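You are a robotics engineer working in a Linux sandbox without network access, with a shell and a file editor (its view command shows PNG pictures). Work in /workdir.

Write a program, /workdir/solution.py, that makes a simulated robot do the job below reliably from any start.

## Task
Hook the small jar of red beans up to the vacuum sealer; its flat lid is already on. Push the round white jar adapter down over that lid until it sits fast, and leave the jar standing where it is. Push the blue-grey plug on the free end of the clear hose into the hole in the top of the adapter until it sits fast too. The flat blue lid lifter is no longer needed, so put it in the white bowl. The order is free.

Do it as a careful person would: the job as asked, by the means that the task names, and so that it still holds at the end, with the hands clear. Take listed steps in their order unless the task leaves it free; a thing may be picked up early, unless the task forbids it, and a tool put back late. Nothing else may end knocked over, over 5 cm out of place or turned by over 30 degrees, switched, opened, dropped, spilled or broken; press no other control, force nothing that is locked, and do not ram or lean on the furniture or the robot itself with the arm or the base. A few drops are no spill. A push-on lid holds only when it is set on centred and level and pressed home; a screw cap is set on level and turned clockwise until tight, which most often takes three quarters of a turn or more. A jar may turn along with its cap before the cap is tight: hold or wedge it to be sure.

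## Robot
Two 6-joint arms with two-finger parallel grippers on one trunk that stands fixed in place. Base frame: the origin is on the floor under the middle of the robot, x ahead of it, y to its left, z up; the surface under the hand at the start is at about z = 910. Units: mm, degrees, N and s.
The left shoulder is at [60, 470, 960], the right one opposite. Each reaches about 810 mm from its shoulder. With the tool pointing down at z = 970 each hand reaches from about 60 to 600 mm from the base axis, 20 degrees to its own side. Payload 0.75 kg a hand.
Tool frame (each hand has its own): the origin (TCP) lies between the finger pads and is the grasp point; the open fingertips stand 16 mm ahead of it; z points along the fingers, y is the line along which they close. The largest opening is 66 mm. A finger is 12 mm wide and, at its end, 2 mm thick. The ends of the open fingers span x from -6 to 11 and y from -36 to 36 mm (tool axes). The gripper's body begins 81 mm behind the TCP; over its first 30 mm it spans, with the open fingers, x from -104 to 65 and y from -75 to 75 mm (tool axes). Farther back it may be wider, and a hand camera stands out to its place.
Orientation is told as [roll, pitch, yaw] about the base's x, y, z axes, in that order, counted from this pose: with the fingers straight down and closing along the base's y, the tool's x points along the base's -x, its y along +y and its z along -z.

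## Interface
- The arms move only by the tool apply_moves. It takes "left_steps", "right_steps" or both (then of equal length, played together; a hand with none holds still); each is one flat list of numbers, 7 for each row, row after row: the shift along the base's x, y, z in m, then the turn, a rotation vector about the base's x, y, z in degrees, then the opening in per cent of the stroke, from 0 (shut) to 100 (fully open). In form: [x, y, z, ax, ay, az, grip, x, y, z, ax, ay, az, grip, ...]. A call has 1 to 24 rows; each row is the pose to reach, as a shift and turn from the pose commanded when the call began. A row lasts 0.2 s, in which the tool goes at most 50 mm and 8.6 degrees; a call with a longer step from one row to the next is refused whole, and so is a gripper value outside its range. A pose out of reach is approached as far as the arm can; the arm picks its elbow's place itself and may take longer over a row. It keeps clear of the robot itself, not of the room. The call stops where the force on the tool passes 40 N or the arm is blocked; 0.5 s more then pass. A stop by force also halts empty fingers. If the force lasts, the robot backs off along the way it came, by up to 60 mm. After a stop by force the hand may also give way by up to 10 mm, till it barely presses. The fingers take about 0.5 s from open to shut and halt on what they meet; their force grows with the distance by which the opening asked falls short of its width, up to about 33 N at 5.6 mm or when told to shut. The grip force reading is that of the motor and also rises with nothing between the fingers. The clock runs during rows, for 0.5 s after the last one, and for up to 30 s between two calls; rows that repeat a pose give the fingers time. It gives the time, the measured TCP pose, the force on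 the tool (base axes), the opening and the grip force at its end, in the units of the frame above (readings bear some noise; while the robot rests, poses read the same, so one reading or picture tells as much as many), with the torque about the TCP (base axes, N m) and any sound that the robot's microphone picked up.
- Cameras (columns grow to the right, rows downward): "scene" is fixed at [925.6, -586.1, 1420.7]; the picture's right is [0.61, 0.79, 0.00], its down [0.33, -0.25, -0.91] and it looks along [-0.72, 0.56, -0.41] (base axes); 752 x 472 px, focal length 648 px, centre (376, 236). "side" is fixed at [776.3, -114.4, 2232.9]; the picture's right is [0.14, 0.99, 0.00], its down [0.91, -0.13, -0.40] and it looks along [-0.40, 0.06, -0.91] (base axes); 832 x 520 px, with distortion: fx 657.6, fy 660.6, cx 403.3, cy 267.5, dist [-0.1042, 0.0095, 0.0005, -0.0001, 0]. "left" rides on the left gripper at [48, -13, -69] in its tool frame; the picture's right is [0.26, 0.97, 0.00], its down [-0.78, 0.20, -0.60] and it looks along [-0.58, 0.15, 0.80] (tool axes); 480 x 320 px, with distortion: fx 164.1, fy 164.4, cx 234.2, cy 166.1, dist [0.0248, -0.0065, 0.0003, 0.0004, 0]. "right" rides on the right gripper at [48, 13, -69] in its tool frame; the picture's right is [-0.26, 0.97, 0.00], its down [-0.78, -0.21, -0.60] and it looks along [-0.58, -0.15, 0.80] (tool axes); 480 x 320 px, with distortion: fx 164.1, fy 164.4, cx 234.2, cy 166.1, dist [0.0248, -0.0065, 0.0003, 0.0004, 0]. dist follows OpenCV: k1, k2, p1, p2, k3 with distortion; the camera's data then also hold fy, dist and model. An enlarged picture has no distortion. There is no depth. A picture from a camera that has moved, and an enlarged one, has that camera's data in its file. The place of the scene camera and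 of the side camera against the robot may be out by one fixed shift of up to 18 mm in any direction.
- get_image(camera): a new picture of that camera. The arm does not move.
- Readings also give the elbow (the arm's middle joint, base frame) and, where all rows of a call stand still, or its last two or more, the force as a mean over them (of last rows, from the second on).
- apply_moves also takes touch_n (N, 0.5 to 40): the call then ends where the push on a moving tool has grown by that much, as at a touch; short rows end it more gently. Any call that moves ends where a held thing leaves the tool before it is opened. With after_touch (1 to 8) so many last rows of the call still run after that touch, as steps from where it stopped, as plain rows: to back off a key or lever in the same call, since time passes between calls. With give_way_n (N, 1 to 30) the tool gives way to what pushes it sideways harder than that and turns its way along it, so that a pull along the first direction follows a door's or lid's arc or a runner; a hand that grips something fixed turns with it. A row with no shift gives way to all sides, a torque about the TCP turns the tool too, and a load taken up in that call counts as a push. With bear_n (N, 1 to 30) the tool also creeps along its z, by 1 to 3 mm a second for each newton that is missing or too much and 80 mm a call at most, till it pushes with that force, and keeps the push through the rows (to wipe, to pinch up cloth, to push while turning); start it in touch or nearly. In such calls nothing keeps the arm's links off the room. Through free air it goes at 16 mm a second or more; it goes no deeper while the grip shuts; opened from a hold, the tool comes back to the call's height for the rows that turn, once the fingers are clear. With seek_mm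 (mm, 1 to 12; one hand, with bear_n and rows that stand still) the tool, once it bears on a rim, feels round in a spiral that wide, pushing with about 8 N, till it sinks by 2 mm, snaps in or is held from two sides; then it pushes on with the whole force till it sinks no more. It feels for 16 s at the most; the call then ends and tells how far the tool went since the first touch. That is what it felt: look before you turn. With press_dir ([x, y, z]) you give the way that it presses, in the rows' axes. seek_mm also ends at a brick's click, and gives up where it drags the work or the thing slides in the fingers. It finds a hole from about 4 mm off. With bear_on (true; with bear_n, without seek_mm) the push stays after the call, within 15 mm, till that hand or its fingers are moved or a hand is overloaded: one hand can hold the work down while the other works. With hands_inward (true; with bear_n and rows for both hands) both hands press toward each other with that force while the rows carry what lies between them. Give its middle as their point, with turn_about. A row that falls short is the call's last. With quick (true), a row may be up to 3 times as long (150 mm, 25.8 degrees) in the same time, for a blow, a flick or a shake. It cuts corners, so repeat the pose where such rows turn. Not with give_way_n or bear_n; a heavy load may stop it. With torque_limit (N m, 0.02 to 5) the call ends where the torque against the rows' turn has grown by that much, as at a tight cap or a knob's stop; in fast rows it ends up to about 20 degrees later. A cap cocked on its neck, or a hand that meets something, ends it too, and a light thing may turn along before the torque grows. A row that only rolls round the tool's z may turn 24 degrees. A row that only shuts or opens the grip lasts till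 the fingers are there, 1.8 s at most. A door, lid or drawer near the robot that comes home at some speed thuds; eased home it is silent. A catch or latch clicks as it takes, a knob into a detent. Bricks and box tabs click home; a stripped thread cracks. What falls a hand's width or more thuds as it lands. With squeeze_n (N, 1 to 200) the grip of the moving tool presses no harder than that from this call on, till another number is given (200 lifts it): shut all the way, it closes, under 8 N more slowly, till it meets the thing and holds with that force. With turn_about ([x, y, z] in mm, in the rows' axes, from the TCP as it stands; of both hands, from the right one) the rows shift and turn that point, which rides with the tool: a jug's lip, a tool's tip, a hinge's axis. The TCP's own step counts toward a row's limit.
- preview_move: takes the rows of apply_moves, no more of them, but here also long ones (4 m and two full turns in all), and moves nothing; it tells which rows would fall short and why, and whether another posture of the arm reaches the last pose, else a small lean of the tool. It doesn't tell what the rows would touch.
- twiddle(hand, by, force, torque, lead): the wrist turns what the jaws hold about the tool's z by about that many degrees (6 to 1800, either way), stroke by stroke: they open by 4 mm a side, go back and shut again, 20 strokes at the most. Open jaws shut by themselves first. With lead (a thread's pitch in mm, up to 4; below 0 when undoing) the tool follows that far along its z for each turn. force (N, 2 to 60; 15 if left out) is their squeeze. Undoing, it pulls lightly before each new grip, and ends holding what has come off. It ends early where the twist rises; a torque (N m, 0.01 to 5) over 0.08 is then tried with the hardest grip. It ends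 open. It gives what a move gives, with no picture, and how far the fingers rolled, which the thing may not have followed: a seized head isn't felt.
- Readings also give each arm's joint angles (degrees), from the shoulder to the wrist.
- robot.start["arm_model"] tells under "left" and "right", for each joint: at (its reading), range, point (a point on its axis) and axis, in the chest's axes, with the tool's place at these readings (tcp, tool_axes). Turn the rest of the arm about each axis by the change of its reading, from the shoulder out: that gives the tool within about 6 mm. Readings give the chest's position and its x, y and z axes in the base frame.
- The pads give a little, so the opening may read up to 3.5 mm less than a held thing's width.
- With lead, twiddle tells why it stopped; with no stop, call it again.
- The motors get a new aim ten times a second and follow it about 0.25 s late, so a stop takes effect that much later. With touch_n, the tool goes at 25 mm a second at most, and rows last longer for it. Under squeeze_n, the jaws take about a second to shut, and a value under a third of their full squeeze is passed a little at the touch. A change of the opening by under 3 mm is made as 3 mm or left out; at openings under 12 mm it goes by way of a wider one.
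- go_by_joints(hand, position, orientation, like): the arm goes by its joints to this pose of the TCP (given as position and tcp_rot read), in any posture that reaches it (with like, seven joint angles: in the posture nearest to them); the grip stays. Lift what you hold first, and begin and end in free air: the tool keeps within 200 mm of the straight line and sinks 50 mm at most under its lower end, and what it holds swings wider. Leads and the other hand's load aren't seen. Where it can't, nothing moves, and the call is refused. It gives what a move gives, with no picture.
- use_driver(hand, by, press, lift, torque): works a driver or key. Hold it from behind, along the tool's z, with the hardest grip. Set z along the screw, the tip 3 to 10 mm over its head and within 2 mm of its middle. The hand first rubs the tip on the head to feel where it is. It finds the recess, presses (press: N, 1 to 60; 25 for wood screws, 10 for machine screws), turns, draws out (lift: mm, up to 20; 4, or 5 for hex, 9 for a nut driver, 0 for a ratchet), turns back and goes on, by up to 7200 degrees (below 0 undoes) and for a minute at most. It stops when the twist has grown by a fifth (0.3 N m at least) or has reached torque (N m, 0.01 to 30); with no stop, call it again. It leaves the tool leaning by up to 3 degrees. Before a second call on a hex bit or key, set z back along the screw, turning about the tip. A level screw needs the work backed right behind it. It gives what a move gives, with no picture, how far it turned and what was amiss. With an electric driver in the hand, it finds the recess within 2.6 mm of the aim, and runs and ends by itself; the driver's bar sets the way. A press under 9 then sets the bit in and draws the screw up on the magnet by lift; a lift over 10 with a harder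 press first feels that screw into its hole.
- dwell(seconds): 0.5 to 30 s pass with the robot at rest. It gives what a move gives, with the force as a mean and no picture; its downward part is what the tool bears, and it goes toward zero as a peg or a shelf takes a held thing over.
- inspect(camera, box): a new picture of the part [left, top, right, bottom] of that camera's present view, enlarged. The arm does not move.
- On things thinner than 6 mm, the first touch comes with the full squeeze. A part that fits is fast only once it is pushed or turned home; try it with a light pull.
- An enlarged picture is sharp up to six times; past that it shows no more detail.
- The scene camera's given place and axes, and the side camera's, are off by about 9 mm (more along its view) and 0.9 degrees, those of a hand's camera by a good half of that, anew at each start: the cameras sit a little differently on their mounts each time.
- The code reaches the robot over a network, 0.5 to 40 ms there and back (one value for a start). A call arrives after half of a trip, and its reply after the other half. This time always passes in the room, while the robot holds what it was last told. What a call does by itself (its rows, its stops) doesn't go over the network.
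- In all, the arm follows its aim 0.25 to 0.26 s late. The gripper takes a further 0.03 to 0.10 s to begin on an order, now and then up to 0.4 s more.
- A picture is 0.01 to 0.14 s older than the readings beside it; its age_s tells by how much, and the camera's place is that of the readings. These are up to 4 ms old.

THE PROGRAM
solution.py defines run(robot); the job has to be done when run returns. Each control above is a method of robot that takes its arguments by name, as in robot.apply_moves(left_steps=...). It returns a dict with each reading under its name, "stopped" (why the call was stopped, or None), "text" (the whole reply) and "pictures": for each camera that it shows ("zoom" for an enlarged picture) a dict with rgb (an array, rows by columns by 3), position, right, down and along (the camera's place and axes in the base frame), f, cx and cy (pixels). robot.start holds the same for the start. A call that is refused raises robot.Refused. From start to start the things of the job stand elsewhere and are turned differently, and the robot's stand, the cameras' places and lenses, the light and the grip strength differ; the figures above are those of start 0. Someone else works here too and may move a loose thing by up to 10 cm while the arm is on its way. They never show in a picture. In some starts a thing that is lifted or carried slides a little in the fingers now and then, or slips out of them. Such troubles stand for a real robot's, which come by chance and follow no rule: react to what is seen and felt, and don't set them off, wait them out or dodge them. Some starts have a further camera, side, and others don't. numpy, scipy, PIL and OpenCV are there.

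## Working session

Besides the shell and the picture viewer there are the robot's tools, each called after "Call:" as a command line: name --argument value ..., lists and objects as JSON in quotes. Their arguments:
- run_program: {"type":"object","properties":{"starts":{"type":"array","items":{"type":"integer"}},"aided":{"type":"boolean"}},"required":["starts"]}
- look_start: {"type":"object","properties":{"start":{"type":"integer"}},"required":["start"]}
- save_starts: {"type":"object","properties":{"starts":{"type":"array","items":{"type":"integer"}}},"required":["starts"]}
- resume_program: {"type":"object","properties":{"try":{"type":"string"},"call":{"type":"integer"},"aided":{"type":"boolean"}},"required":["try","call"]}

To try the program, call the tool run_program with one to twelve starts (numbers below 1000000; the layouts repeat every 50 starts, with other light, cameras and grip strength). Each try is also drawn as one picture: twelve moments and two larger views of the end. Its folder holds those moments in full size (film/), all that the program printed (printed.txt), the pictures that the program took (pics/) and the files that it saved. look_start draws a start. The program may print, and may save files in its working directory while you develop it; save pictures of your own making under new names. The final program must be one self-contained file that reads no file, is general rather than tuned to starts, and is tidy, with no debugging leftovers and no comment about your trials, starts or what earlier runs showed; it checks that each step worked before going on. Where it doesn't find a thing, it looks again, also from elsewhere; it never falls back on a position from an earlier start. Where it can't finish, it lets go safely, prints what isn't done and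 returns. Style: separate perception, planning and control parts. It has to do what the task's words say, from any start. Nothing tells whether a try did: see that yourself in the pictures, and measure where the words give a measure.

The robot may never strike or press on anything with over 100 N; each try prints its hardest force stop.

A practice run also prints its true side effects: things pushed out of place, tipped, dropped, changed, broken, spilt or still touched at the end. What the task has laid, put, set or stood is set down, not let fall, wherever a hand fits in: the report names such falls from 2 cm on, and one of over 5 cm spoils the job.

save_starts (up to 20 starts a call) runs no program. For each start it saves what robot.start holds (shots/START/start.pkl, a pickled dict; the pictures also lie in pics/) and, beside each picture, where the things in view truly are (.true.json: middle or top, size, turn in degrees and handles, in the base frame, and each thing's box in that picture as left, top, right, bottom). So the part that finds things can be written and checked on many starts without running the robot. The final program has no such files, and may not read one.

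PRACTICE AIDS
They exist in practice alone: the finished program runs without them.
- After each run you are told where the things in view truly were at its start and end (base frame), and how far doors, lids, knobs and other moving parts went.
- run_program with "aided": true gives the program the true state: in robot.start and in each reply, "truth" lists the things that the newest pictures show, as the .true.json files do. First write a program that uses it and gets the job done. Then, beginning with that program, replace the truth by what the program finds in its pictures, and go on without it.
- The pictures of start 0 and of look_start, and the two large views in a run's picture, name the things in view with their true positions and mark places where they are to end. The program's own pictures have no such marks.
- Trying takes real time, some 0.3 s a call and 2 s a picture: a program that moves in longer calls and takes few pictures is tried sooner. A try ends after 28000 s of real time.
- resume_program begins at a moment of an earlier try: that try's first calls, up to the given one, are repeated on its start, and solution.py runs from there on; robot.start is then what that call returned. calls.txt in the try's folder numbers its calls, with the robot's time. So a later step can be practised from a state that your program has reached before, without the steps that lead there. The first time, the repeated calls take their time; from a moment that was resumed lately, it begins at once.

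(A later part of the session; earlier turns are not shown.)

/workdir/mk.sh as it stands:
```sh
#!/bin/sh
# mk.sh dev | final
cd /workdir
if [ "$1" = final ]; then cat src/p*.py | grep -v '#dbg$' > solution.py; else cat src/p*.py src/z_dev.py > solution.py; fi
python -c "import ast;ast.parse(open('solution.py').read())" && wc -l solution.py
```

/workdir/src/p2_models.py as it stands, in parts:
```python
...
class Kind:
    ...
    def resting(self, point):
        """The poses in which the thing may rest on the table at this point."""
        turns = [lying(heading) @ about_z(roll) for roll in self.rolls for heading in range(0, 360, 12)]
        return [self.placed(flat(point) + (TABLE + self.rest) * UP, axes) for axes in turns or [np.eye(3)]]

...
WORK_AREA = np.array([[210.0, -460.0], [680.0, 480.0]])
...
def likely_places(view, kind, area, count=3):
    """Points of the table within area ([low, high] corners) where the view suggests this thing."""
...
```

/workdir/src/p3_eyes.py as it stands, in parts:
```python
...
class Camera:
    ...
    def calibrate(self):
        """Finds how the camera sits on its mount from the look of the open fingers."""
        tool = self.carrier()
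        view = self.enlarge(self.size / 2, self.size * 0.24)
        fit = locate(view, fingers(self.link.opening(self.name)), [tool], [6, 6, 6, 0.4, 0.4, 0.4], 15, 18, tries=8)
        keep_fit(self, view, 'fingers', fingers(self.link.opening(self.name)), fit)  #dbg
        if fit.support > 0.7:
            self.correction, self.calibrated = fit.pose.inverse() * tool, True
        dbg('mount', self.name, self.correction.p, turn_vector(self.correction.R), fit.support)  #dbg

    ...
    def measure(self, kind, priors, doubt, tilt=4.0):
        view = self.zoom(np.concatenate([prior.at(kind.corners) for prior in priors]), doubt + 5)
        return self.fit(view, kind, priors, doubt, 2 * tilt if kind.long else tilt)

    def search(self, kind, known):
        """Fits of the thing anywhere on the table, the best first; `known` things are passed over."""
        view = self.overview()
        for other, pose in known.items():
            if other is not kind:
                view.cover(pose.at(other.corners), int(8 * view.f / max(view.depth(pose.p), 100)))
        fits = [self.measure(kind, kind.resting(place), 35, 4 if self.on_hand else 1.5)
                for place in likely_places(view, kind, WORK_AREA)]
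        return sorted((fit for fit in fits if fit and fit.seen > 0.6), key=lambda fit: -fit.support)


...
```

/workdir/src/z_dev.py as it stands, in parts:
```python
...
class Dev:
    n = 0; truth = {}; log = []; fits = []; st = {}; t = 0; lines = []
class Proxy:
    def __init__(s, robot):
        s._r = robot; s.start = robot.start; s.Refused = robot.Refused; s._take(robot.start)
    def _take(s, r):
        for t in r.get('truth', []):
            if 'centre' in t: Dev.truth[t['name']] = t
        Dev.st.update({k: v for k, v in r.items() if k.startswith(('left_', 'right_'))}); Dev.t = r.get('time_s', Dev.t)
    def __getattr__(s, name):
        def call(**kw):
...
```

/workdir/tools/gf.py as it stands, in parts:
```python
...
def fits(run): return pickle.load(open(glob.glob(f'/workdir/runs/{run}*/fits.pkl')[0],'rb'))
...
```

View /workdir/view/m.png

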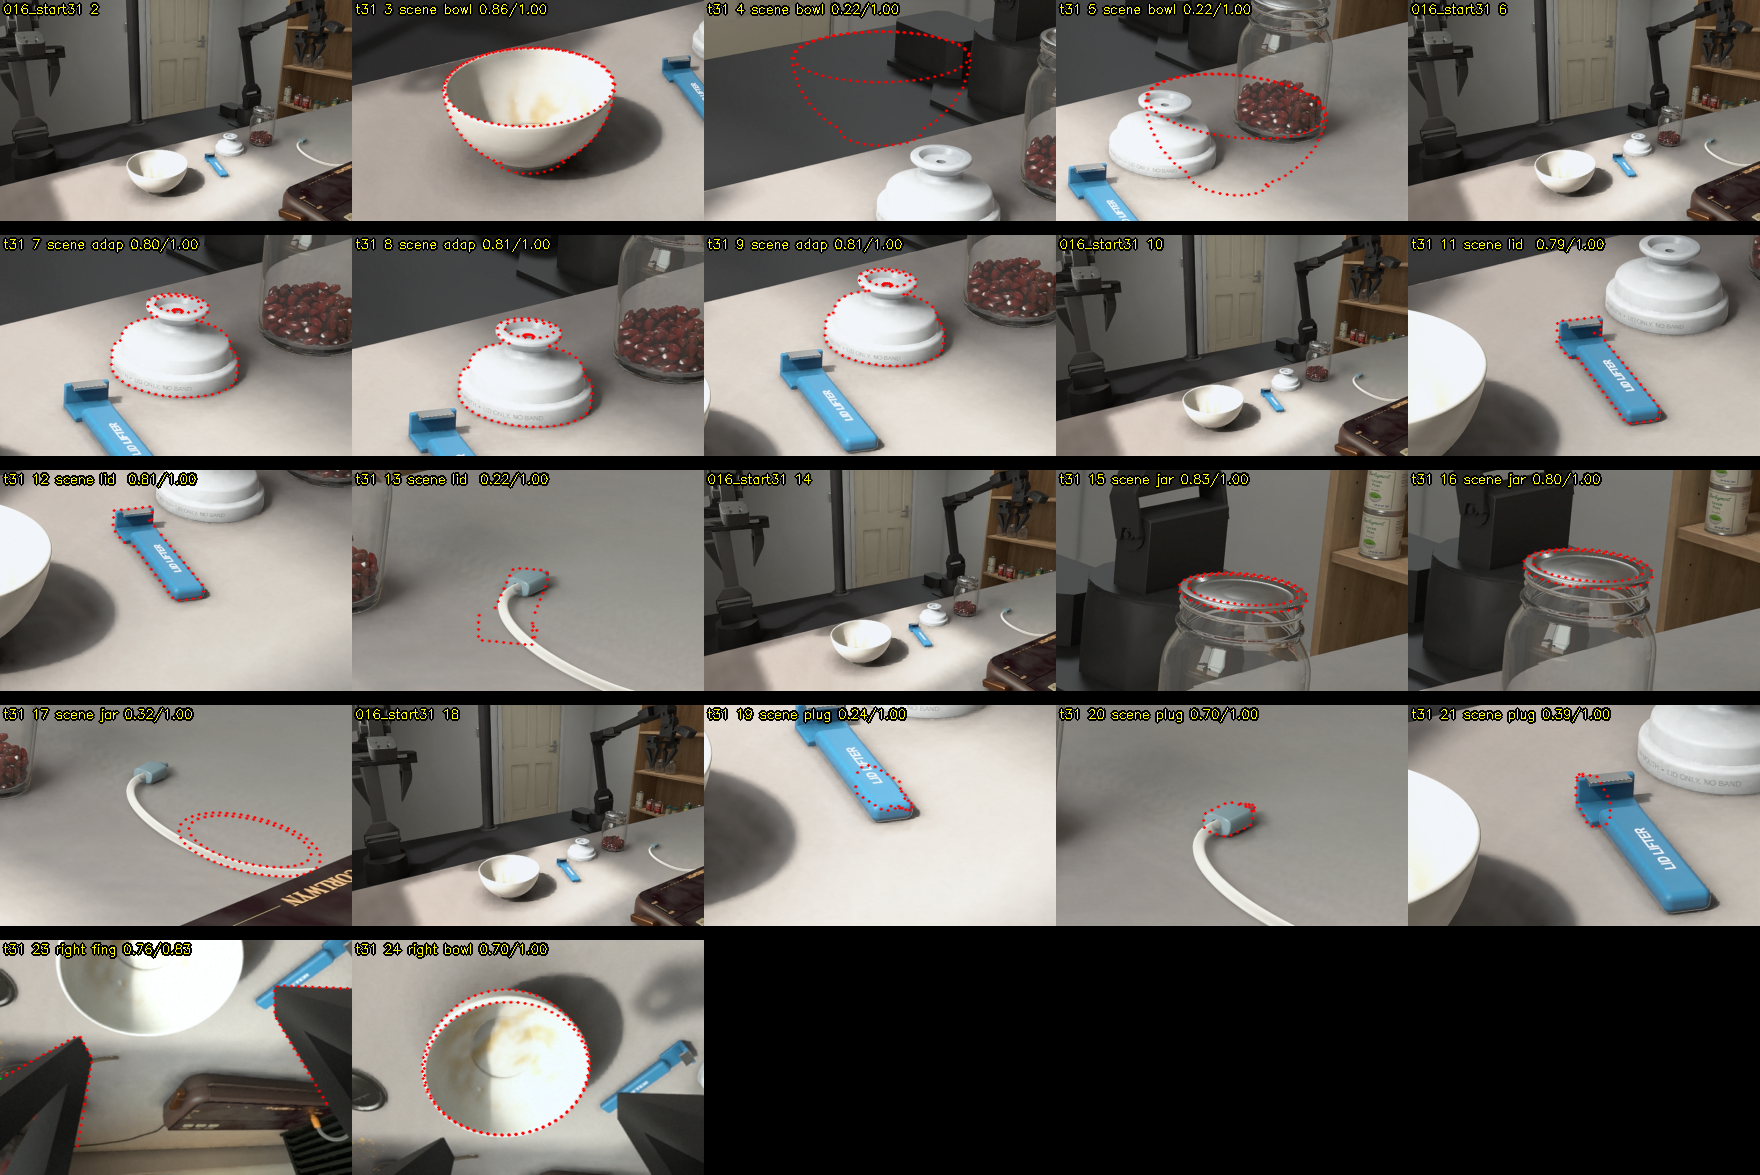

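```bash
cd /workdir && python - <<'E'
p='/workdir/src/p3_eyes.py'; s=open(p).read()
s=s.replace("self.size * 0.24","self.size * 0.28")
s=s.replace('''        fits = [self.measure(kind, kind.resting(place), 35, 4 if self.on_hand else 1.5)
                for place in likely_places(view, kind, WORK_AREA)]
        return sorted((fit for fit in fits if fit and fit.seen > 0.6), key=lambda fit: -fit.support)
''','''        fits = []
        for place in likely_places(view, kind, WORK_AREA, 4):
            fit = self.measure(kind, kind.resting(place), 35, 4 if self.on_hand else 1.5)
            if fit and fit.seen > 0.6:
                fits.append(fit)
                if fit.support > kind.least_support + 0.18:
                    break
        return sorted(fits, key=lambda fit: -fit.support)
''')
open(p,'w').write(s)
E
./mk.sh dev
```

```text
1614 solution.py
```

Call:
run_program --starts '[31,0]' --aided true

```text
start 31: the program ran to its end; ended at 477 s after 411 calls; force stops 0; side effects: none; picture: runs/017_start31/film.png
truly, at the start (base frame, mm): sealed bean jar middle [375.0, 202.0, 971.0], turned -18.0 degrees; jar sealer adapter middle [367.0, 71.0, 936.0], turned 9.0 degrees; lid lifter middle [434.0, -36.0, 919.0], turned 163.0 degrees; used dish top [440.0, -229.0, 918.0], turned -34.0 degrees; sealed bean jar lid middle [375.0, 202.0, 1032.0], turned -88.0 degrees; grey hose plug middle [442.0, 339.0, 916.0], turned -78.0 degrees; used dish middle [440.0, -229.0, 944.0], turned -34.0 degrees; spare jar lid middle [545.0, -385.0, 912.0], turned -50.0 degrees; empty pint jar middle [590.0, -600.0, 971.0], turned -80.0 degrees; bent used jar lid middle [525.0, -678.0, 914.0], turned 110.0 degrees; clear hose middle [609.0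, 290.0, 956.0]; top right unit drawer middle [457.0, -455.0, 781.0], slid to 0.0 (shut 0.0, open 475.0)
truly, at the end (base frame, mm): sealed bean jar middle [375.0, 203.0, 971.0], turned -18.0 degrees; jar sealer adapter middle [375.0, 203.0, 1044.0], turned -7.0 degrees; lid lifter middle [443.0, -228.0, 956.0], turned 164.0 degrees; used dish top [442.0, -229.0, 918.0], turned -34.0 degrees; sealed bean jar lid middle [375.0, 203.0, 1032.0], turned -87.0 degrees; grey hose plug middle [475.0, 354.0, 916.0], turned -101.0 degrees; spare jar lid middle [545.0, -385.0, 912.0], turned -50.0 degrees; used dish middle [442.0, -229.0, 944.0], turned -34.0 degrees; empty pint jar middle [590.0, -600.0, 971.0], turned -80.0 degrees; bent used jar lid middle [525.0, -678.0, 914.0], turned 110.0 degrees; clear hose middle [614.0, 291.0, 955.0]; top right unit drawer middle [457.0, -455.0, 781.0], slid to 0.0 (shut 0.0, open 475.0); screw band middle [685.0, 472.0, 919.0], turned -90.0 degrees
truly, parts that move: top right unit drawer slides from 0 (shut) to 475 (open) mm: 0 at the start, 0 to 0 on the way, 0 at the end; sealer lock lever turns from 0 (shut) to 75 (open) degrees: 0 at the start, 0 to 0 on the way, -0 at the end; sealer lid turns from 0 (shut) to 100 (open) degrees: -0 at the start, -0 to -0 on the way, -0 at the end; stop button slides from 0 (shut) to 2 (open) mm: -0 at the start, -0 to -0 on the way, -0 at the end; seal button slides from 0 (shut) to 2 (open) mm: -0 at the start, -0 to -0 on the way, -0 at the end; vacuum button slides from 0 (shut) to 2 (open) mm: -0 at the start, -0 to -0 on the way, -0 at the end; second right unit drawer slides from 0 (shut) to 475 (open) mm: 0 at the start, 0 to 0 on the way, 0 at the end
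fit_plug: the plug did not go into its seat
fit_plug: the bowl was not found
not done: ['plug']
411  477s END cpu 80

start 0: the program ran to its end; ended at 284 s after 220 calls; force stops 0; side effects: none; picture: runs/017_start0/film.png
truly, at the start (base frame, mm): sealed bean jar middle [339.0, 194.0, 971.0], turned 20.0 degrees; jar sealer adapter middle [466.0, -4.0, 936.0], turned -3.0 degrees; lid lifter middle [291.0, 25.0, 919.0], turned -163.0 degrees; used dish top [373.0, -207.0, 918.0], turned 115.0 degrees; sealed bean jar lid middle [339.0, 194.0, 1032.0], turned -49.0 degrees; grey hose plug middle [442.0, 339.0, 916.0], turned -78.0 degrees; used dish middle [373.0, -207.0, 944.0], turned 115.0 degrees; spare jar lid middle [545.0, -385.0, 912.0], turned -50.0 degrees; empty pint jar middle [590.0, -600.0, 971.0], turned -80.0 degrees; clear hose middle [609.0, 290.0, 956.0]; bent used jar lid middle [525.0, -678.0, 914.0], turned 110.0 degrees; top right unit drawer middle [457.0, -455.0, 781.0], slid to 0.0 (shut 0.0, open 475.0)
truly, at the end (base frame, mm): sealed bean jar middle [339.0, 194.0, 971.0], turned 20.0 degrees; jar sealer adapter middle [339.0, 194.0, 1044.0], turned -4.0 degrees; lid lifter middle [291.0, 25.0, 919.0], turned -163.0 degrees; used dish top [373.0, -207.0, 918.0], turned 115.0 degrees; grey hose plug middle [339.0, 194.0, 1077.0], turned 74.0 degrees; sealed bean jar lid middle [339.0, 194.0, 1032.0], turned -49.0 degrees; clear hose middle [541.0, 247.0, 1069.0]; spare jar lid middle [545.0, -385.0, 912.0], turned -50.0 degrees; used dish middle [373.0, -207.0, 944.0], turned 115.0 degrees; empty pint jar middle [590.0, -600.0, 971.0], turned -80.0 degrees; bent used jar lid middle [525.0,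 -678.0, 914.0], turned 110.0 degrees; screw band middle [685.0, 472.0, 919.0], turned -90.0 degrees; flat jar lid middle [685.0, 472.0, 912.0], turned 70.0 degrees
truly, parts that move: top right unit drawer slides from 0 (shut) to 475 (open) mm: 0 at the start, 0 to 0 on the way, 0 at the end; sealer lock lever turns from 0 (shut) to 75 (open) degrees: 0 at the start, 0 to 0 on the way, -0 at the end; sealer lid turns from 0 (shut) to 100 (open) degrees: -0 at the start, -0 to -0 on the way, -0 at the end; stop button slides from 0 (shut) to 2 (open) mm: -0 at the start, -0 to -0 on the way, -0 at the end; seal button slides from 0 (shut) to 2 (open) mm: -0 at the start, -0 to -0 on the way, -0 at the end; vacuum button slides from 0 (shut) to 2 (open) mm: -0 at the start, -0 to -0 on the way, -0 at the end
stow_lifter: the right hand has no free way
stow_lifter: the right hand has no free way
not done: ['lid lifter']
220  284s END cpu 52
```

```bash
cd /workdir; cut -c1-220 runs/017_start31/dbg.txt
```

```text
  3    4s glimpse bowl [ 414.9 -219.6  944. ] err [-25.1   9.4   0. ] tilt 0.5 
  5    4s glimpse adapter [341.1  78.9 936. ] err [-25.9   7.9   0. ] tilt 1.0 
  7    4s glimpse lid lifter [393.6 -16.6 918. ] err [-40.4  19.4  -1. ] head 164 pitch 2 roll 1 
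  9    4s glimpse jar [ 344.7  214.9 1033. ] err [-30.3  12.9   0. ] tilt 0.6 
 12    4s glimpse plug [422.2 334.  916. ] err [-19.8  -5.    0. ] head -80 pitch 1 roll 3 
 14   22s mount right [-2.7 -5.1  9.3] [-0.3  0.8  0.2] 0.7978193491000155
 15   22s check right bowl [ 436.4 -231.   944.2] err [-3.6 -2.   0.2] tilt 2.9 sup 0.69 seen 1.00
 18   31s mount left [-1.6  0.9  3.1] [0.1 0.4 0.4] 0.8688837696680656
 19   31s check left adapter [371.   80.1 931.1] err [ 4.   9.1 -4.9] tilt 2.4 sup 0.75 seen 1.00
 21   34s check left lid lifter [440.8 -32.4 904.2] err [  6.8   3.6 -14.8] head 163 pitch -2 roll -2 sup 0.73 seen 1.00
 23   38s check left jar [ 381.2  208.8 1024.3] err [ 6.2  6.8 -8.7] tilt 1.3 sup 0.81 seen 1.00
 25   41s check left plug [440.3 348.8 913.1] err [-1.7  9.8 -2.9] head -80 pitch -4 roll 6 sup 0.96 seen 1.00
 25   41s take plug left final False cost 0.1 [-10.  20.  96. -22.  59.  81.]
 29   50s standoff 110 plug [436.8 347.3 908.9] err [-5.2  8.3 -7.1] head -81 pitch -4 roll -1 sup 0.95 seen 1.00
 31   52s standoff 40 plug [438.1 343.3 910.8] err [-3.9  4.3 -5.2] head -82 pitch -3 roll -3 sup 0.75 seen 1.00
 35   55s standoff 10 plug [438.8 341.9 912.2] err [-3.2  2.9 -3.8] head -82 pitch -3 roll -2 sup 0.69 seen 1.00
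 37   58s miss [-1.9 -1.7  1. ]
 38   59s width 16.2
 49   78s check left plug [471.6 353.9 914.1] err [-2.4  8.9 -1.9] head -91 pitch -5 roll 4 sup 0.97 seen 1.00
 49   78s take plug left final False cost 0.1 [ -8.  27.  86. -22.  66.  92.]
 54   88s standoff 110 plug [469.6 353.6 909.3] err [-4.4  8.6 -6.7] head -92 pitch -4 roll -1 sup 0.94 seen 1.00
 56   90s standoff 40 plug [470.9 349.3 911.2] err [-3.1  4.3 -4.8] head -92 pitch -3 roll -2 sup 0.72 seen 1.00
 60   94s standoff 10 plug [471.5 348.1 912. ] err [-2.5  3.1 -4. ] head -93 pitch -3 roll -1 sup 0.62 seen 1.00
 62   96s miss [-1.7  0.   1.3]
 63   97s width 16.2
 72  115s check left plug [472.6 359.  914.6] err [-2.4  9.  -1.4] head -92 pitch -2 roll 7 sup 0.94 seen 1.00
 72  115s take plug left final False cost 0.1 [ -7.  28.  85. -22.  67.  94.]
 78  126s standoff 110 plug [471.1 358.5 909.3] err [-3.9  8.5 -6.7] head -93 pitch -4 roll -2 sup 0.93 seen 1.00
 81  129s standoff 40 plug [472.3 354.8 911.6] err [-2.7  4.8 -4.4] head -93 pitch -4 roll -1 sup 0.73 seen 1.00
 85  132s standoff 10 plug [472.6 353.1 912.1] err [-2.4  3.1 -3.9] head -93 pitch -3 roll -2 sup 0.67 seen 1.00
 87  135s miss [-0.7  0.3  0.9]
 88  136s width 16.2
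 97  154s check left plug [473.5 363.5 914.1] err [-2.5  8.5 -1.9] head -93 pitch -3 roll 7 sup 0.92 seen 1.00
 97  154s take adapter left final True cost 0.1 [-68.  36.  74.  47.  71. -99.]
102  164s standoff 110 adapter [372.7  67.5 941.6] err [ 5.7 -3.5  5.6] tilt 1.6 sup 0.79 seen 1.00
106  168s standoff 40 adapter [371.   67.4 939.3] err [ 4.  -3.6  3.3] tilt 2.2 sup 0.88 seen 0.83
110  171s standoff 10 adapter [370.1  67.3 938.5] err [ 3.1 -3.7  2.5] tilt 2.2 sup 0.86 seen 0.80
112  174s miss [ 0.9 -0.8  0. ]
113  175s width 41.6
115  180s carried adapter [-55.   5.  79.  35.  71. -59.]
119  188s        right [ 1.9 -5.9 63.6] ax [-0.3  0.5] sd [0.9 1.7 0.9] jar 0.86/1.00 adapter 0.71/1.00
119  188s        scene [10.1 -4.3 63.8] ax [0.5 2.6] sd [4.9 5.5 1.9] jar 0.69/1.00 adapter 0.69/1.00
119  188s    GAP [ 5.5  0.7 61.9] ax [0.3 2. ] true [ 4.8  1.1 61.7] tilt 3 F [4.9, -8.6, 2.8] op 41.6
120  190s    move 62 [ 1.   0.1 59.2] 0.3
122  190s        right [-3.  -6.8 60.4] ax [ 0.1 -0.8] sd [0.6 1.2 0.6] jar 0.84/1.00 adapter 0.65/1.00
122  190s        scene [ 6.  -6.5 61.3] ax [0.5 0.4] sd [3.7 4.2 1.4] jar 0.81/1.00 adapter 0.72/1.00
122  190s    GAP [ 0.3 -0.3 59.2] ax [0.5 0. ] true [ 0.8 -0.  58.7] tilt 1 F [-5.8, 12.5, -11.0] op 41.6
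123  193s    move 22 [ 1.4  1.1 22.7] 0.5
124  194s    move 22 [ 0.1  0.3 22.1] 0.4
126  194s        right [-2.6 -4.2 23.2] ax [-0.7 -1.5] sd [0.6 1.2 0.7] jar 0.77/0.60 adapter 0.91/0.65
126  194s        scene [ 5.3 -4.9 24. ] ax [ 0.2 -0.2] sd [3.6 4.  1.5] jar 0.81/0.95 adapter 0.83/0.85
126  194s    GAP [-0.1  0.8 21.7] ax [ 0.  -0.5] true [-0.   1.2 21.7] tilt 0 F [8.8, -12.5, 6.0] op 41.6
127  196s    move 6 [-0.9  0.1  5. ] 0.5
128  197s    move 6 [-0.1  0.9  4.8] 0.7
129  198s    move 6 [-0.4  0.8  3.4] 1.0
130  199s    move 6 [-0.7 -1.   6.7] 0.1
132  199s        right [-2.9 -5.3  8.1] ax [-0.8 -0.7] sd [0.6 1.2 0.7] jar 0.79/0.21 adapter 0.80/0.65
132  199s        scene [ 4.4 -6.3  9. ] ax [0.3 0.3] sd [3.6 4.  1.5] jar 0.71/0.52 adapter 0.85/0.85
132  199s    GAP [-0.7 -0.9  6.7] ax [ 0.1 -0. ] true [-1.  -1.   6.7] tilt 0 F [9.0, -12.6, 5.1] op 41.6
133  200s    move 6 [-0.4 -0.9  6.8] 0.1
134  201s    move 6 [-0.6 -0.6  6. ] 0.1
135  202s    move 6 [0.2 0.1 5.7] 0.1
137  202s        right [-2.1 -4.3  7.4] ax [-0.9 -0.7] sd [0.6 1.2 0.7] jar 0.87/0.21 adapter 0.82/0.65
137  202s        scene [ 5.5 -5.2  8.3] ax [0.2 0.4] sd [3.6 4.  1.5] jar 0.72/0.52 adapter 0.85/0.85
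137  202s    GAP [0.3 0.4 5.9] ax [-0.   0.1] true [0.  1.  5.7] tilt 1 F [6.4, -12.8, 3.6] op 41.6
138  204s    move 1 [ 0.1  0.6 -0.6] 0.0
140  204s        right [-2.2 -4.   0.6] ax [-0.8 -0.6] sd [0.6 1.2 0.7] jar 0.70/0.21 adapter 0.82/0.64
140  204s        scene [ 5.5 -5.4  1.7] ax [-0.1  0.4] sd [3.6 4.  1.6] jar 0.89/0.25 adapter 0.83/0.86
140  204s    GAP [-0.   0.5 -0.9] ax [-0.3  0.1] true [ 0.1  1.  -1.3] tilt 0 F [3.1, -4.6, 9.2] op 41.6
141  206s    move -5 [-1.6  1.5 -6.1] 0.1
143  206s        right [-3.2 -3.  -4.8] ax [-1.  -0.6] sd [0.6 1.2 0.8] jar 0.00/0.00 adapter 0.83/0.64
143  206s        scene [ 4.5 -4.7 -3.7] ax [-0.3  0.5] sd [3.6 4.  1.6] jar 0.00/0.00 adapter 0.82/0.86
143  206s    GAP [-1.1  1.3 -6.3] ax [-0.5  0.1] true [-0.8  0.9 -6.3] tilt 1 F [1.4, -2.8, 6.5] op 41.6
144  207s    move -12 [ -0.8   0.1 -13.9] 0.3
146  207s        right [ -2.4  -3.9 -12.1] ax [-1.  -0.8] sd [0.6 1.2 0.8] jar 0.00/0.00 adapter 0.88/0.62
146  207s        scene [  5.   -5.7 -11.1] ax [-0.4  0.4] sd [3.6 4.  1.6] jar 0.00/0.00 adapter 0.84/0.86
146  207s    GAP [ -0.5   0.1 -13.7] ax [-0.6 -0.1] true [  0.3   0.  -14.3] tilt 1 F [0.0, -2.3, 6.6] op 41.6
147  209s    move -18 [  1.4   0.3 -14.7] 1.1
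149  209s        right [ -1.6  -3.5 -13.3] ax [-0.6 -1.1] sd [0.6 1.2 0.8] jar 0.00/0.00 adapter 0.89/0.62
149  209s        scene [  5.9  -5.6 -12. ] ax [-0.1  0.1] sd [3.6 4.  1.6] jar 0.00/0.00 adapter 0.84/0.85
149  209s    GAP [  0.3   0.3 -14.7] ax [-0.3 -0.3] true [  0.1   0.1 -15.3] tilt 0 F [0.0, -4.5, 10.7] op 41.6
152  214s adapter released ja[375 202 971] t0 ad[ 375  202 1042] t0 pl[476 355 916] t90 li[434 -36 919] t0 bo[ 440 -229  944] t0
157  220s press look adapter [ 376.6  207.9 1040. ] err [ 1.6  5.9 -2. ] tilt 2.6 sup 0.81 seen 0.97
161  223s press look adapter [ 376.5  206.6 1039.4] err [ 1.5  4.6 -2.6] tilt 3.1 sup 0.76 seen 0.80
164  228s bear 4 [ 378.7  203.5 1078.1] [12.2, -9.5, 12.9] snaps 0 None ja[375 202 971] t0 ad[ 375  202 1042] t0 pl[476 355 916] t90 li[434 -36 919] t0 bo[ 440 -229  944] t0
165  231s bear 8 [ 378.6  203.5 1077.9] [10.7, -8.7, 17.7] snaps 0 None ja[375 202 971] t0 ad[ 375  202 1042] t0 pl[476 355 916] t90 li[434 -36 919] t0 bo[ 440 -229  944] t0
166  233s bear 12 [ 378.4  203.7 1077.9] [11.1, -7.2, 22.5] snaps 0 None ja[375 202 971] t0 ad[ 375  202 1042] t0 pl[476 355 916] t90 li[434 -36 919] t0 bo[ 440 -229  944] t0
167  236s >> heard: snap
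167  236s bear 16 [ 378.2  203.9 1078. ] [9.9, -5.8, 26.5] snaps 1 None ja[375 202 971] t0 ad[ 375  202 1042] t0 pl[476 355 916] t90 li[434 -36 919] t0 bo[ 440 -229  944] t0
170  239s adapter pressed ja[375 202 971] t0 ad[ 375  202 1044] t0 pl[476 355 916] t90 li[434 -36 919] t0 bo[ 440 -229  944] t0
171  243s take lid lifter right final True cost 3.2 [50. 47. 54. -4. 62. 70.]
176  252s standoff 110 lid lifter [431.7 -33.8 915.4] err [-2.3  2.2 -3.6] head 163 pitch 0 roll -0 sup 0.89 seen 0.94
180  255s standoff 40 lid lifter [430.9 -33.6 915.2] err [-3.1  2.4 -3.8] head 163 pitch -1 roll -0 sup 0.91 seen 0.85
183  257s standoff 10 lid lifter [430.9 -33.8 915.3] err [-3.1  2.2 -3.7] head 163 pitch -1 roll 0 sup 0.96 seen 0.73
185  260s miss [-1.1  0.1  1.7]
186  261s width 24.1
188  266s carried lid lifter [30. 17. 75.  4. 71. 46.]
190  267s bowl bowl [ 439.7 -226.8  942.8] err [-0.3  2.2 -1.2] tilt 2.4 sup 0.72 seen 0.44
192  268s bowl bowl [ 440.3 -226.6  942.5] err [ 0.3  2.4 -1.5] tilt 1.9 sup 0.78 seen 0.37
197  273s lifter lowered ja[375 202 971] t0 ad[ 375  202 1044] t0 pl[476 355 916] t90 li[ 443 -228  956] t1 bo[ 442 -229  944] t0
200  278s lifter released ja[375 202 971] t0 ad[ 375  202 1044] t0 pl[476 355 916] t90 li[ 443 -228  956] t1 bo[ 442 -229  944] t0
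201  282s take plug left final True cost 2.2 [-10.  28.  83. -11.  68.  87.]
206  292s standoff 110 plug [474.2 364.9 912.9] err [-1.8  9.9 -3.1] head -94 pitch -6 roll 1 sup 0.91 seen 1.00
210  296s standoff 40 plug [474.6 360.9 913.2] err [-1.4  5.9 -2.8] head -94 pitch -4 roll -2 sup 0.77 seen 1.00
213  298s standoff 10 plug [475.1 359.  913.6] err [-0.9  4.  -2.4] head -94 pitch -4 roll -1 sup 0.71 seen 1.00
214  299s miss [0.2 0.4 0.6]
215  301s width 16.2
218  310s carried plug [-10.  25.  95. -96. 101. 115.]
224  320s        right [15.5  4.7 45.6] ax [-0.1 -0.2] sd [2.6 4.5 1.1] adapter 0.83/1.00 plug 0.76/1.00
224  320s        scene [12.8 16.5 42.8] ax [-0.9  0.5] sd [ 9.9 11.4  3.1] adapter 0.78/1.00 plug 0.72/1.00
224  320s        left [ -6.1 -14.9  37.4] ax [-0.4 -1.7] sd [ 9.9 23.5  2.5] adapter 0.96/0.71 plug 0.91/0.51
224  320s    GAP [18.5  9.8 44.5] ax [-0.5 -0. ] true [18.2 11.  45.8] tilt 1 F [-1.0, 0.6, 3.5] op 16.2
225  323s    move 35 [-1.   2.4 34.5] 0.3
226  324s    move 35 [-2.2  0.4 34.4] 0.3
227  325s    move 35 [-0.3 -0.5 34.9] 0.3
230  325s        right [-0.6 -1.9 35.2] ax [ 0.2 -1.8] sd [1.7 3.4 1.1] adapter 0.81/1.00 plug 0.77/1.00
230  325s        scene [-3.2  3.1 34. ] ax [-1.4  1. ] sd [8.6 9.6 2.8] adapter 0.84/1.00 plug 0.72/1.00
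230  325s        left None adapter 0.77/1.00 plug 0.28/0.38
230  325s    GAP [ 0.2 -0.6 35.1] ax [ 0.2 -0.8] true [-0.1  0.3 35.8] tilt 1 F [-13.2, 4.8, -0.3] op 16.2
231  328s    move 14 [ 1.3 -1.4 15.7] 0.7
232  329s    move 14 [-0.2 -0.4 13. ] 0.9
235  329s        right [-0.2 -0.7 13.4] ax [ 1.3 -2. ] sd [1.3 2.7 1.3] adapter 0.76/0.96 plug 0.81/0.84
235  329s        scene [-1.5  1.2 12.3] ax [-1.3  0.9] sd [8.2 9.1 3. ] adapter 0.82/1.00 plug 0.77/0.84
235  329s        left None plug 0.28/0.38 adapter 0.00/0.00
235  329s    GAP [ 0.1 -0.5 13.1] ax [ 0.9 -1.2] true [-0.3  0.4 13.8] tilt 1 F [15.6, -3.7, -4.0] op 16.2
236  331s    move 4 [-1.2  0.3  5.8] 0.2
237  332s    move 4 [-0.4 -0.   3. ] 0.1
238  333s    move 4 [-0.5 -0.   3.1] 0.0
239  334s    move 4 [-0.3 -0.   3.4] 0.0
242  334s        right [-0.4 -0.5  3.5] ax [-0.4 -1.5] sd [1.3 2.6 1.5] adapter 0.75/0.91 plug 0.86/0.81
242  334s        scene [-1.9  2.4  2.3] ax [-2.3  2.1] sd [8.2 9.1 3.1] adapter 0.80/0.94 plug 0.77/0.83
242  334s        left None adapter 0.00/0.00 adapter 0.00/0.00
242  334s    GAP [0.1 0.2 3.1] ax [-0.2 -0.1] true [0.1 1.  3.8] tilt 0 F [1.7, -0.3, -7.4] op 16.2
243  336s    move 1.5 [0.3 0.3 3.5] 0.3
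246  336s        right [-0.6 -1.1  4. ] ax [-0.4 -1.4] sd [1.3 2.6 1.5] adapter 0.74/0.92 plug 0.85/0.81
246  336s        scene [-2.   2.5  2.4] ax [-2.1  1.8] sd [8.2 9.1 3.1] adapter 0.81/0.94 plug 0.74/0.83
246  336s        left None adapter 0.00/0.00 adapter 0.00/0.00
246  336s    GAP [0.1 0.1 3.3] ax [-0.3 -0.1] true [0.1 1.  3.8] tilt 0 F [4.0, -0.8, 2.8] op 16.2
247  338s    move -1 [0.  0.1 0.8] 0.6
250  338s        right [-0.2 -0.9  1.5] ax [-0.3 -1. ] sd [1.4 2.7 1.5] adapter 0.73/0.87 plug 0.80/0.78
250  338s        scene [-1.1  1.1  0.1] ax [-2.3  1.7] sd [8.3 9.2 3.2] adapter 0.81/0.88 plug 0.73/0.78
250  338s        left None adapter 0.00/0.00 adapter 0.00/0.00
250  338s    GAP [ 0.2 -0.3  0.8] ax [-0.5 -0. ] true [-0.8  0.   0.8] tilt 1 F [3.6, -0.8, 5.7] op 16.2
251  340s    move -3.5 [ 0.1 -0.6 -0.6] 0.8
254  340s        right [ 0.1 -0.  -0.4] ax [-0.   0.1] sd [1.4 2.8 1.5] adapter 0.76/0.84 plug 0.78/0.75
254  340s        scene [ 0.4 -0.5 -1. ] ax [-1.6  0.8] sd [8.3 9.2 3.2] adapter 0.80/0.85 plug 0.67/0.73
254  340s        left None adapter 0.00/0.00 adapter 0.00/0.00
254  340s    GAP [ 0.2 -0.2 -0.8] ax [-0.6  0.1] true [ 0.2  1.  -0.2] tilt 1 F [3.6, -2.1, 8.9] op 16.2
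259  343s        right [-2.4 -0.3  6.8] ax [-0.5 -1.7] sd [1.3 2.6 1.4] adapter 0.75/0.93 plug 0.81/0.80
259  343s        scene [-3.6  2.1  5.7] ax [-1.6  1.4] sd [8.2 9.1 3.1] adapter 0.81/0.95 plug 0.71/0.84
259  343s        left None adapter 0.00/0.00 adapter 0.00/0.00
259  343s    GAP [-2.   0.4  6.4] ax [-0.2 -0.2] true [-1.9  1.1  6.8] tilt 0 F [-1.1, 0.9, -8.8] op 16.2
260  345s    move 4 [-0.6  0.3  5. ] 0.4
261  346s    move 4 [0.  0.3 4.1] 0.2
262  347s    move 4 [-0.   0.   4.2] 0.4
265  347s        right [-0.4 -0.6  4.4] ax [-0.4 -1.4] sd [1.3 2.6 1.4] adapter 0.74/0.92 plug 0.81/0.81
265  347s        scene [-2.   1.9  3.2] ax [-2.1  1.7] sd [8.2 9.1 3.1] adapter 0.81/0.94 plug 0.74/0.83
265  347s        left None adapter 0.00/0.00 adapter 0.00/0.00
265  347s    GAP [-0.1 -0.3  4. ] ax [-0.3 -0.1] true [0.1 0.  4.8] tilt 1 F [-9.4, 2.8, 2.8] op 16.2
266  348s    move 1.5 [ 0.4 -0.5  1.4] 0.4
269  348s        right [ 0.1 -0.6  1.6] ax [-0.3 -0.7] sd [1.4 2.7 1.5] adapter 0.73/0.89 plug 0.78/0.80
269  348s        scene [-0.4  0.6  0.8] ax [-2.1  1.7] sd [8.3 9.2 3.2] adapter 0.82/0.91 plug 0.72/0.78
269  348s        left None adapter 0.00/0.00 adapter 0.00/0.00
269  348s    GAP [ 0.4 -0.3  1.2] ax [-0.5  0. ] true [ 0.2 -0.   1.8] tilt 1 F [-2.8, 0.0, 3.3] op 16.2
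270  350s    move -1 [0.1 0.  0.1] 0.4
273  350s        right [-0.1 -0.6  0.8] ax [-0.1 -0.9] sd [1.4 2.7 1.5] adapter 0.76/0.85 plug 0.82/0.78
273  350s        scene [-0.5  0.5 -0.4] ax [-2.3  1.3] sd [8.3 9.2 3.2] adapter 0.80/0.87 plug 0.64/0.76
273  350s        left None adapter 0.00/0.00 adapter 0.00/0.00
273  350s    GAP [ 0.2 -0.3  0.1] ax [-0.5 -0.2] true [0.2 0.1 0.8] tilt 1 F [-4.8, -2.3, 4.9] op 16.2
274  352s    move -3.5 [ 0.3 -0.1 -0.8] 0.8
277  352s        right [-0.1 -0.2 -0.5] ax [-0.2 -0.5] sd [1.5 2.8 1.6] adapter 0.75/0.83 plug 0.73/0.75
277  352s        scene [-0.3  0.4 -1.2] ax [-2.4  1.1] sd [8.3 9.2 3.2] adapter 0.80/0.84 plug 0.66/0.74
277  352s        left None adapter 0.00/0.00 adapter 0.00/0.00
277  352s    GAP [ 0.1 -0.1 -0.9] ax [-0.8 -0.3] true [ 0.3  1.1 -0.2] tilt 1 F [-2.0, -2.0, 7.5] op 16.2
282  356s        right [-0.2  1.4  6.7] ax [-0.5 -0.7] sd [1.3 2.7 1.4] adapter 0.75/0.94 plug 0.78/0.81
282  356s        scene [-1.5  3.6  5.7] ax [-1.8  1.5] sd [8.2 9.1 3.1] adapter 0.81/0.95 plug 0.73/0.83
282  356s        left None adapter 0.00/0.00 adapter 0.00/0.00
282  356s    GAP [0.1 1.8 6.4] ax [-0.5  0.1] true [0.2 2.  6.8] tilt 1 F [-1.6, 0.0, -9.3] op 16.2
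283  357s    move 4 [0.1 0.9 6.2] 0.5
284  358s    move 4 [ 0.3 -0.5  3.7] 0.6
285  359s    move 4 [ 0.2 -0.7  3.9] 0.5
286  360s    move 4 [ 0.5 -0.3  3.9] 0.4
289  360s        right [ 0.1 -1.   3.9] ax [-0.2 -1.3] sd [1.3 2.6 1.4] adapter 0.75/0.91 plug 0.85/0.83
289  360s        scene [-1.5  1.7  2.8] ax [-2.4  2. ] sd [8.2 9.1 3.1] adapter 0.81/0.94 plug 0.75/0.83
289  360s        left None adapter 0.00/0.00 adapter 0.00/0.00
289  360s    GAP [ 0.5 -0.5  3.6] ax [-0.2 -0.2] true [0.1 0.1 3.8] tilt 1 F [12.3, -2.9, -5.6] op 16.2
290  362s    move 4 [-0.3 -0.1  4.7] 0.4
293  362s        right [-0.8 -1.   5.5] ax [-1.  -1.9] sd [1.3 2.6 1.4] adapter 0.75/0.92 plug 0.88/0.81
293  362s        scene [-2.1  2.5  3.7] ax [-1.9  1.2] sd [8.2 9.1 3.1] adapter 0.81/0.94 plug 0.73/0.83
293  362s        left None adapter 0.00/0.00 adapter 0.00/0.00
293  362s    GAP [-0.1  0.2  4.6] ax [-0.5 -0.2] true [-0.8  1.1  4.8] tilt 1 F [12.3, -3.8, -4.6] op 16.2
294  364s    move 1.5 [-0.2  1.   3.2] 1.1
297  364s        right [-0.6 -0.1  3.4] ax [-1.2 -1.5] sd [1.3 2.6 1.4] adapter 0.76/0.91 plug 0.86/0.81
297  364s        scene [-2.4  2.8  2. ] ax [-2.9  1.9] sd [8.2 9.1 3.1] adapter 0.80/0.94 plug 0.74/0.83
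297  364s        left None adapter 0.00/0.00 adapter 0.00/0.00
297  364s    GAP [-0.2  0.4  2.9] ax [-1. -0.] true [-0.6  1.   3.8] tilt 1 F [4.0, -1.7, 4.1] op 16.2
298  366s    move -1 [-0.4  0.2  0.3] 1.2
301  366s        right [-0.2 -0.3  0.5] ax [-0.8 -0.4] sd [1.4 2.8 1.5] adapter 0.75/0.86 plug 0.82/0.78
301  366s        scene [-0.7  0.7 -0.3] ax [-2.8  2. ] sd [8.3 9.2 3.2] adapter 0.80/0.88 plug 0.73/0.75
301  366s        left None adapter 0.00/0.00 adapter 0.00/0.00
301  366s    GAP [ 0.  -0.1  0.2] ax [-1.1  0.3] true [-0.6 -0.1  0.8] tilt 1 F [3.9, -0.8, 6.4] op 16.2
302  368s    move -3.5 [ 0.1 -0.3 -0.8] 1.4
305  368s        right [-0.3 -0.7 -0.3] ax [-0.7  0.1] sd [1.4 2.8 1.5] adapter 0.75/0.84 plug 0.77/0.75
305  368s        scene [-0.5  0.5 -1.1] ax [-2.9  2.4] sd [8.3 9.2 3.2] adapter 0.81/0.86 plug 0.71/0.74
305  368s        left None adapter 0.00/0.00 adapter 0.00/0.00
305  368s    GAP [ 0.1 -0.3 -0.7] ax [-1.2  0.7] true [-0.6 -0.2 -0.2] tilt 2 F [3.3, -2.2, 7.9] op 16.2
310  371s        right [-2.2  0.   7. ] ax [-0.3 -1. ] sd [1.3 2.6 1.4] adapter 0.74/0.93 plug 0.84/0.82
310  371s        scene [-3.5  1.9  6.1] ax [-1.8  1.6] sd [8.2 9.1 3.1] adapter 0.81/0.95 plug 0.75/0.83
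310  371s        left None adapter 0.00/0.00 adapter 0.00/0.00
310  371s    GAP [-2.   0.2  6.8] ax [-0.3  0.1] true [-2.9 -0.   7.8] tilt 1 F [-1.5, 1.4, -8.2] op 16.2
311  373s    move 4 [0.7 0.1 4.6] 0.3
312  374s    move 4 [0.8 0.1 4.6] 0.5
313  375s    move 4 [0.6 0.1 4.2] 0.5
314  376s    move 4 [0.4 0.1 4.1] 0.5
317  376s        right [-0.2 -0.4  4.2] ax [-0.9 -1.5] sd [1.3 2.6 1.4] adapter 0.70/0.93 plug 0.85/0.81
317  376s        scene [-1.7  1.8  3. ] ax [-2.2  1.8] sd [8.2 9.1 3.1] adapter 0.82/0.94 plug 0.77/0.83
317  376s        left None adapter 0.00/0.00 adapter 0.00/0.00
317  376s    GAP [ 0.  -0.2  3.8] ax [-0.6  0. ] true [-0.8 -0.   4.8] tilt 1 F [13.0, -3.0, -4.7] op 16.2
318  378s    move 1.5 [-1.9 -0.1  1.8] 0.6
321  378s        right [-2.2 -0.8  2.2] ax [-0.7 -1.3] sd [1.3 2.6 1.4] adapter 0.75/0.90 plug 0.83/0.81
321  378s        scene [-2.8  1.3  0.9] ax [-2.4  1.9] sd [8.3 9.2 3.2] adapter 0.80/0.92 plug 0.69/0.79
321  378s        left None adapter 0.00/0.00 adapter 0.00/0.00
321  378s    GAP [-1.7  0.   1.5] ax [-0.6  0. ] true [-1.8 -0.   1.8] tilt 1 F [5.2, -0.6, 3.0] op 16.2
322  380s    move -1 [-1.4  0.3  0.2] 0.4
325  380s        right [-2.  -0.2  0.4] ax [-0.1 -0.2] sd [1.4 2.8 1.5] adapter 0.76/0.86 plug 0.78/0.77
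325  380s        scene [-2.4  1.1 -0.3] ax [-2.   1.6] sd [8.3 9.2 3.2] adapter 0.81/0.88 plug 0.70/0.75
325  380s        left None adapter 0.00/0.00 adapter 0.00/0.00
325  380s    GAP [-1.6  0.2  0.1] ax [-0.5  0.1] true [-1.8 -0.   0.8] tilt 1 F [-9.7, 0.0, 3.9] op 16.2
326  382s    move -3.5 [-0.7  0.6  0.2] 0.8
329  382s        right [-2.2 -0.8  0.7] ax [-0.7  0. ] sd [1.4 2.8 1.5] adapter 0.75/0.85 plug 0.81/0.73
329  382s        scene [-2.2  0.9 -0.2] ax [-2.5  2.3] sd [8.3 9.2 3.2] adapter 0.81/0.88 plug 0.74/0.77
329  382s        left None adapter 0.00/0.00 adapter 0.00/0.00
329  382s    GAP [-1.6  0.2  0.1] ax [-0.9  0.7] true [-1.7 -0.2 -0.2] tilt 1 F [-15.1, 2.4, 7.8] op 16.2
334  385s        right [-1.7 -0.1  7.5] ax [-0.3 -1.2] sd [1.3 2.6 1.4] adapter 0.74/0.94 plug 0.83/0.83
334  385s        scene [-3.1  2.7  6.3] ax [-1.8  1.8] sd [8.2 9.1 3.1] adapter 0.81/0.95 plug 0.79/0.83
334  385s        left None adapter 0.00/0.00 adapter 0.00/0.00
334  385s    GAP [-1.2  0.6  7.1] ax [-0.3  0.1] true [-0.9  1.   7.8] tilt 0 F [-1.8, 0.6, -8.3] op 16.2
335  387s    move 4 [0.5 0.3 5.7] 0.2
336  388s    move 4 [ 0.2 -0.9  4.6] 0.7
337  389s    move 4 [ 0.3 -0.9  4.5] 0.7
338  390s    move 4 [0.5 0.  3.8] 0.9
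341  390s        right [-0.1 -0.8  4.2] ax [-0.7 -1. ] sd [1.3 2.6 1.4] adapter 0.76/0.91 plug 0.84/0.81
341  390s        scene [-1.4  2.3  2.7] ax [-2.4  1.9] sd [8.2 9.1 3.1] adapter 0.81/0.94 plug 0.76/0.83
341  390s        left None adapter 0.00/0.00 adapter 0.00/0.00
341  390s    GAP [0.5 0.2 3.5] ax [-0.7  0.2] true [ 0.2 -0.1  3.8] tilt 1 F [0.6, -1.4, 4.2] op 16.2
341  390s TROUBLE the plug did not go into its seat
364  429s glimpse plug [451.6 354.8 916. ] err [-23.4   0.8   0. ] head -99 pitch 1 roll 3 
410  472s TROUBLE the bowl was not found
411  477s END cpu 80
```

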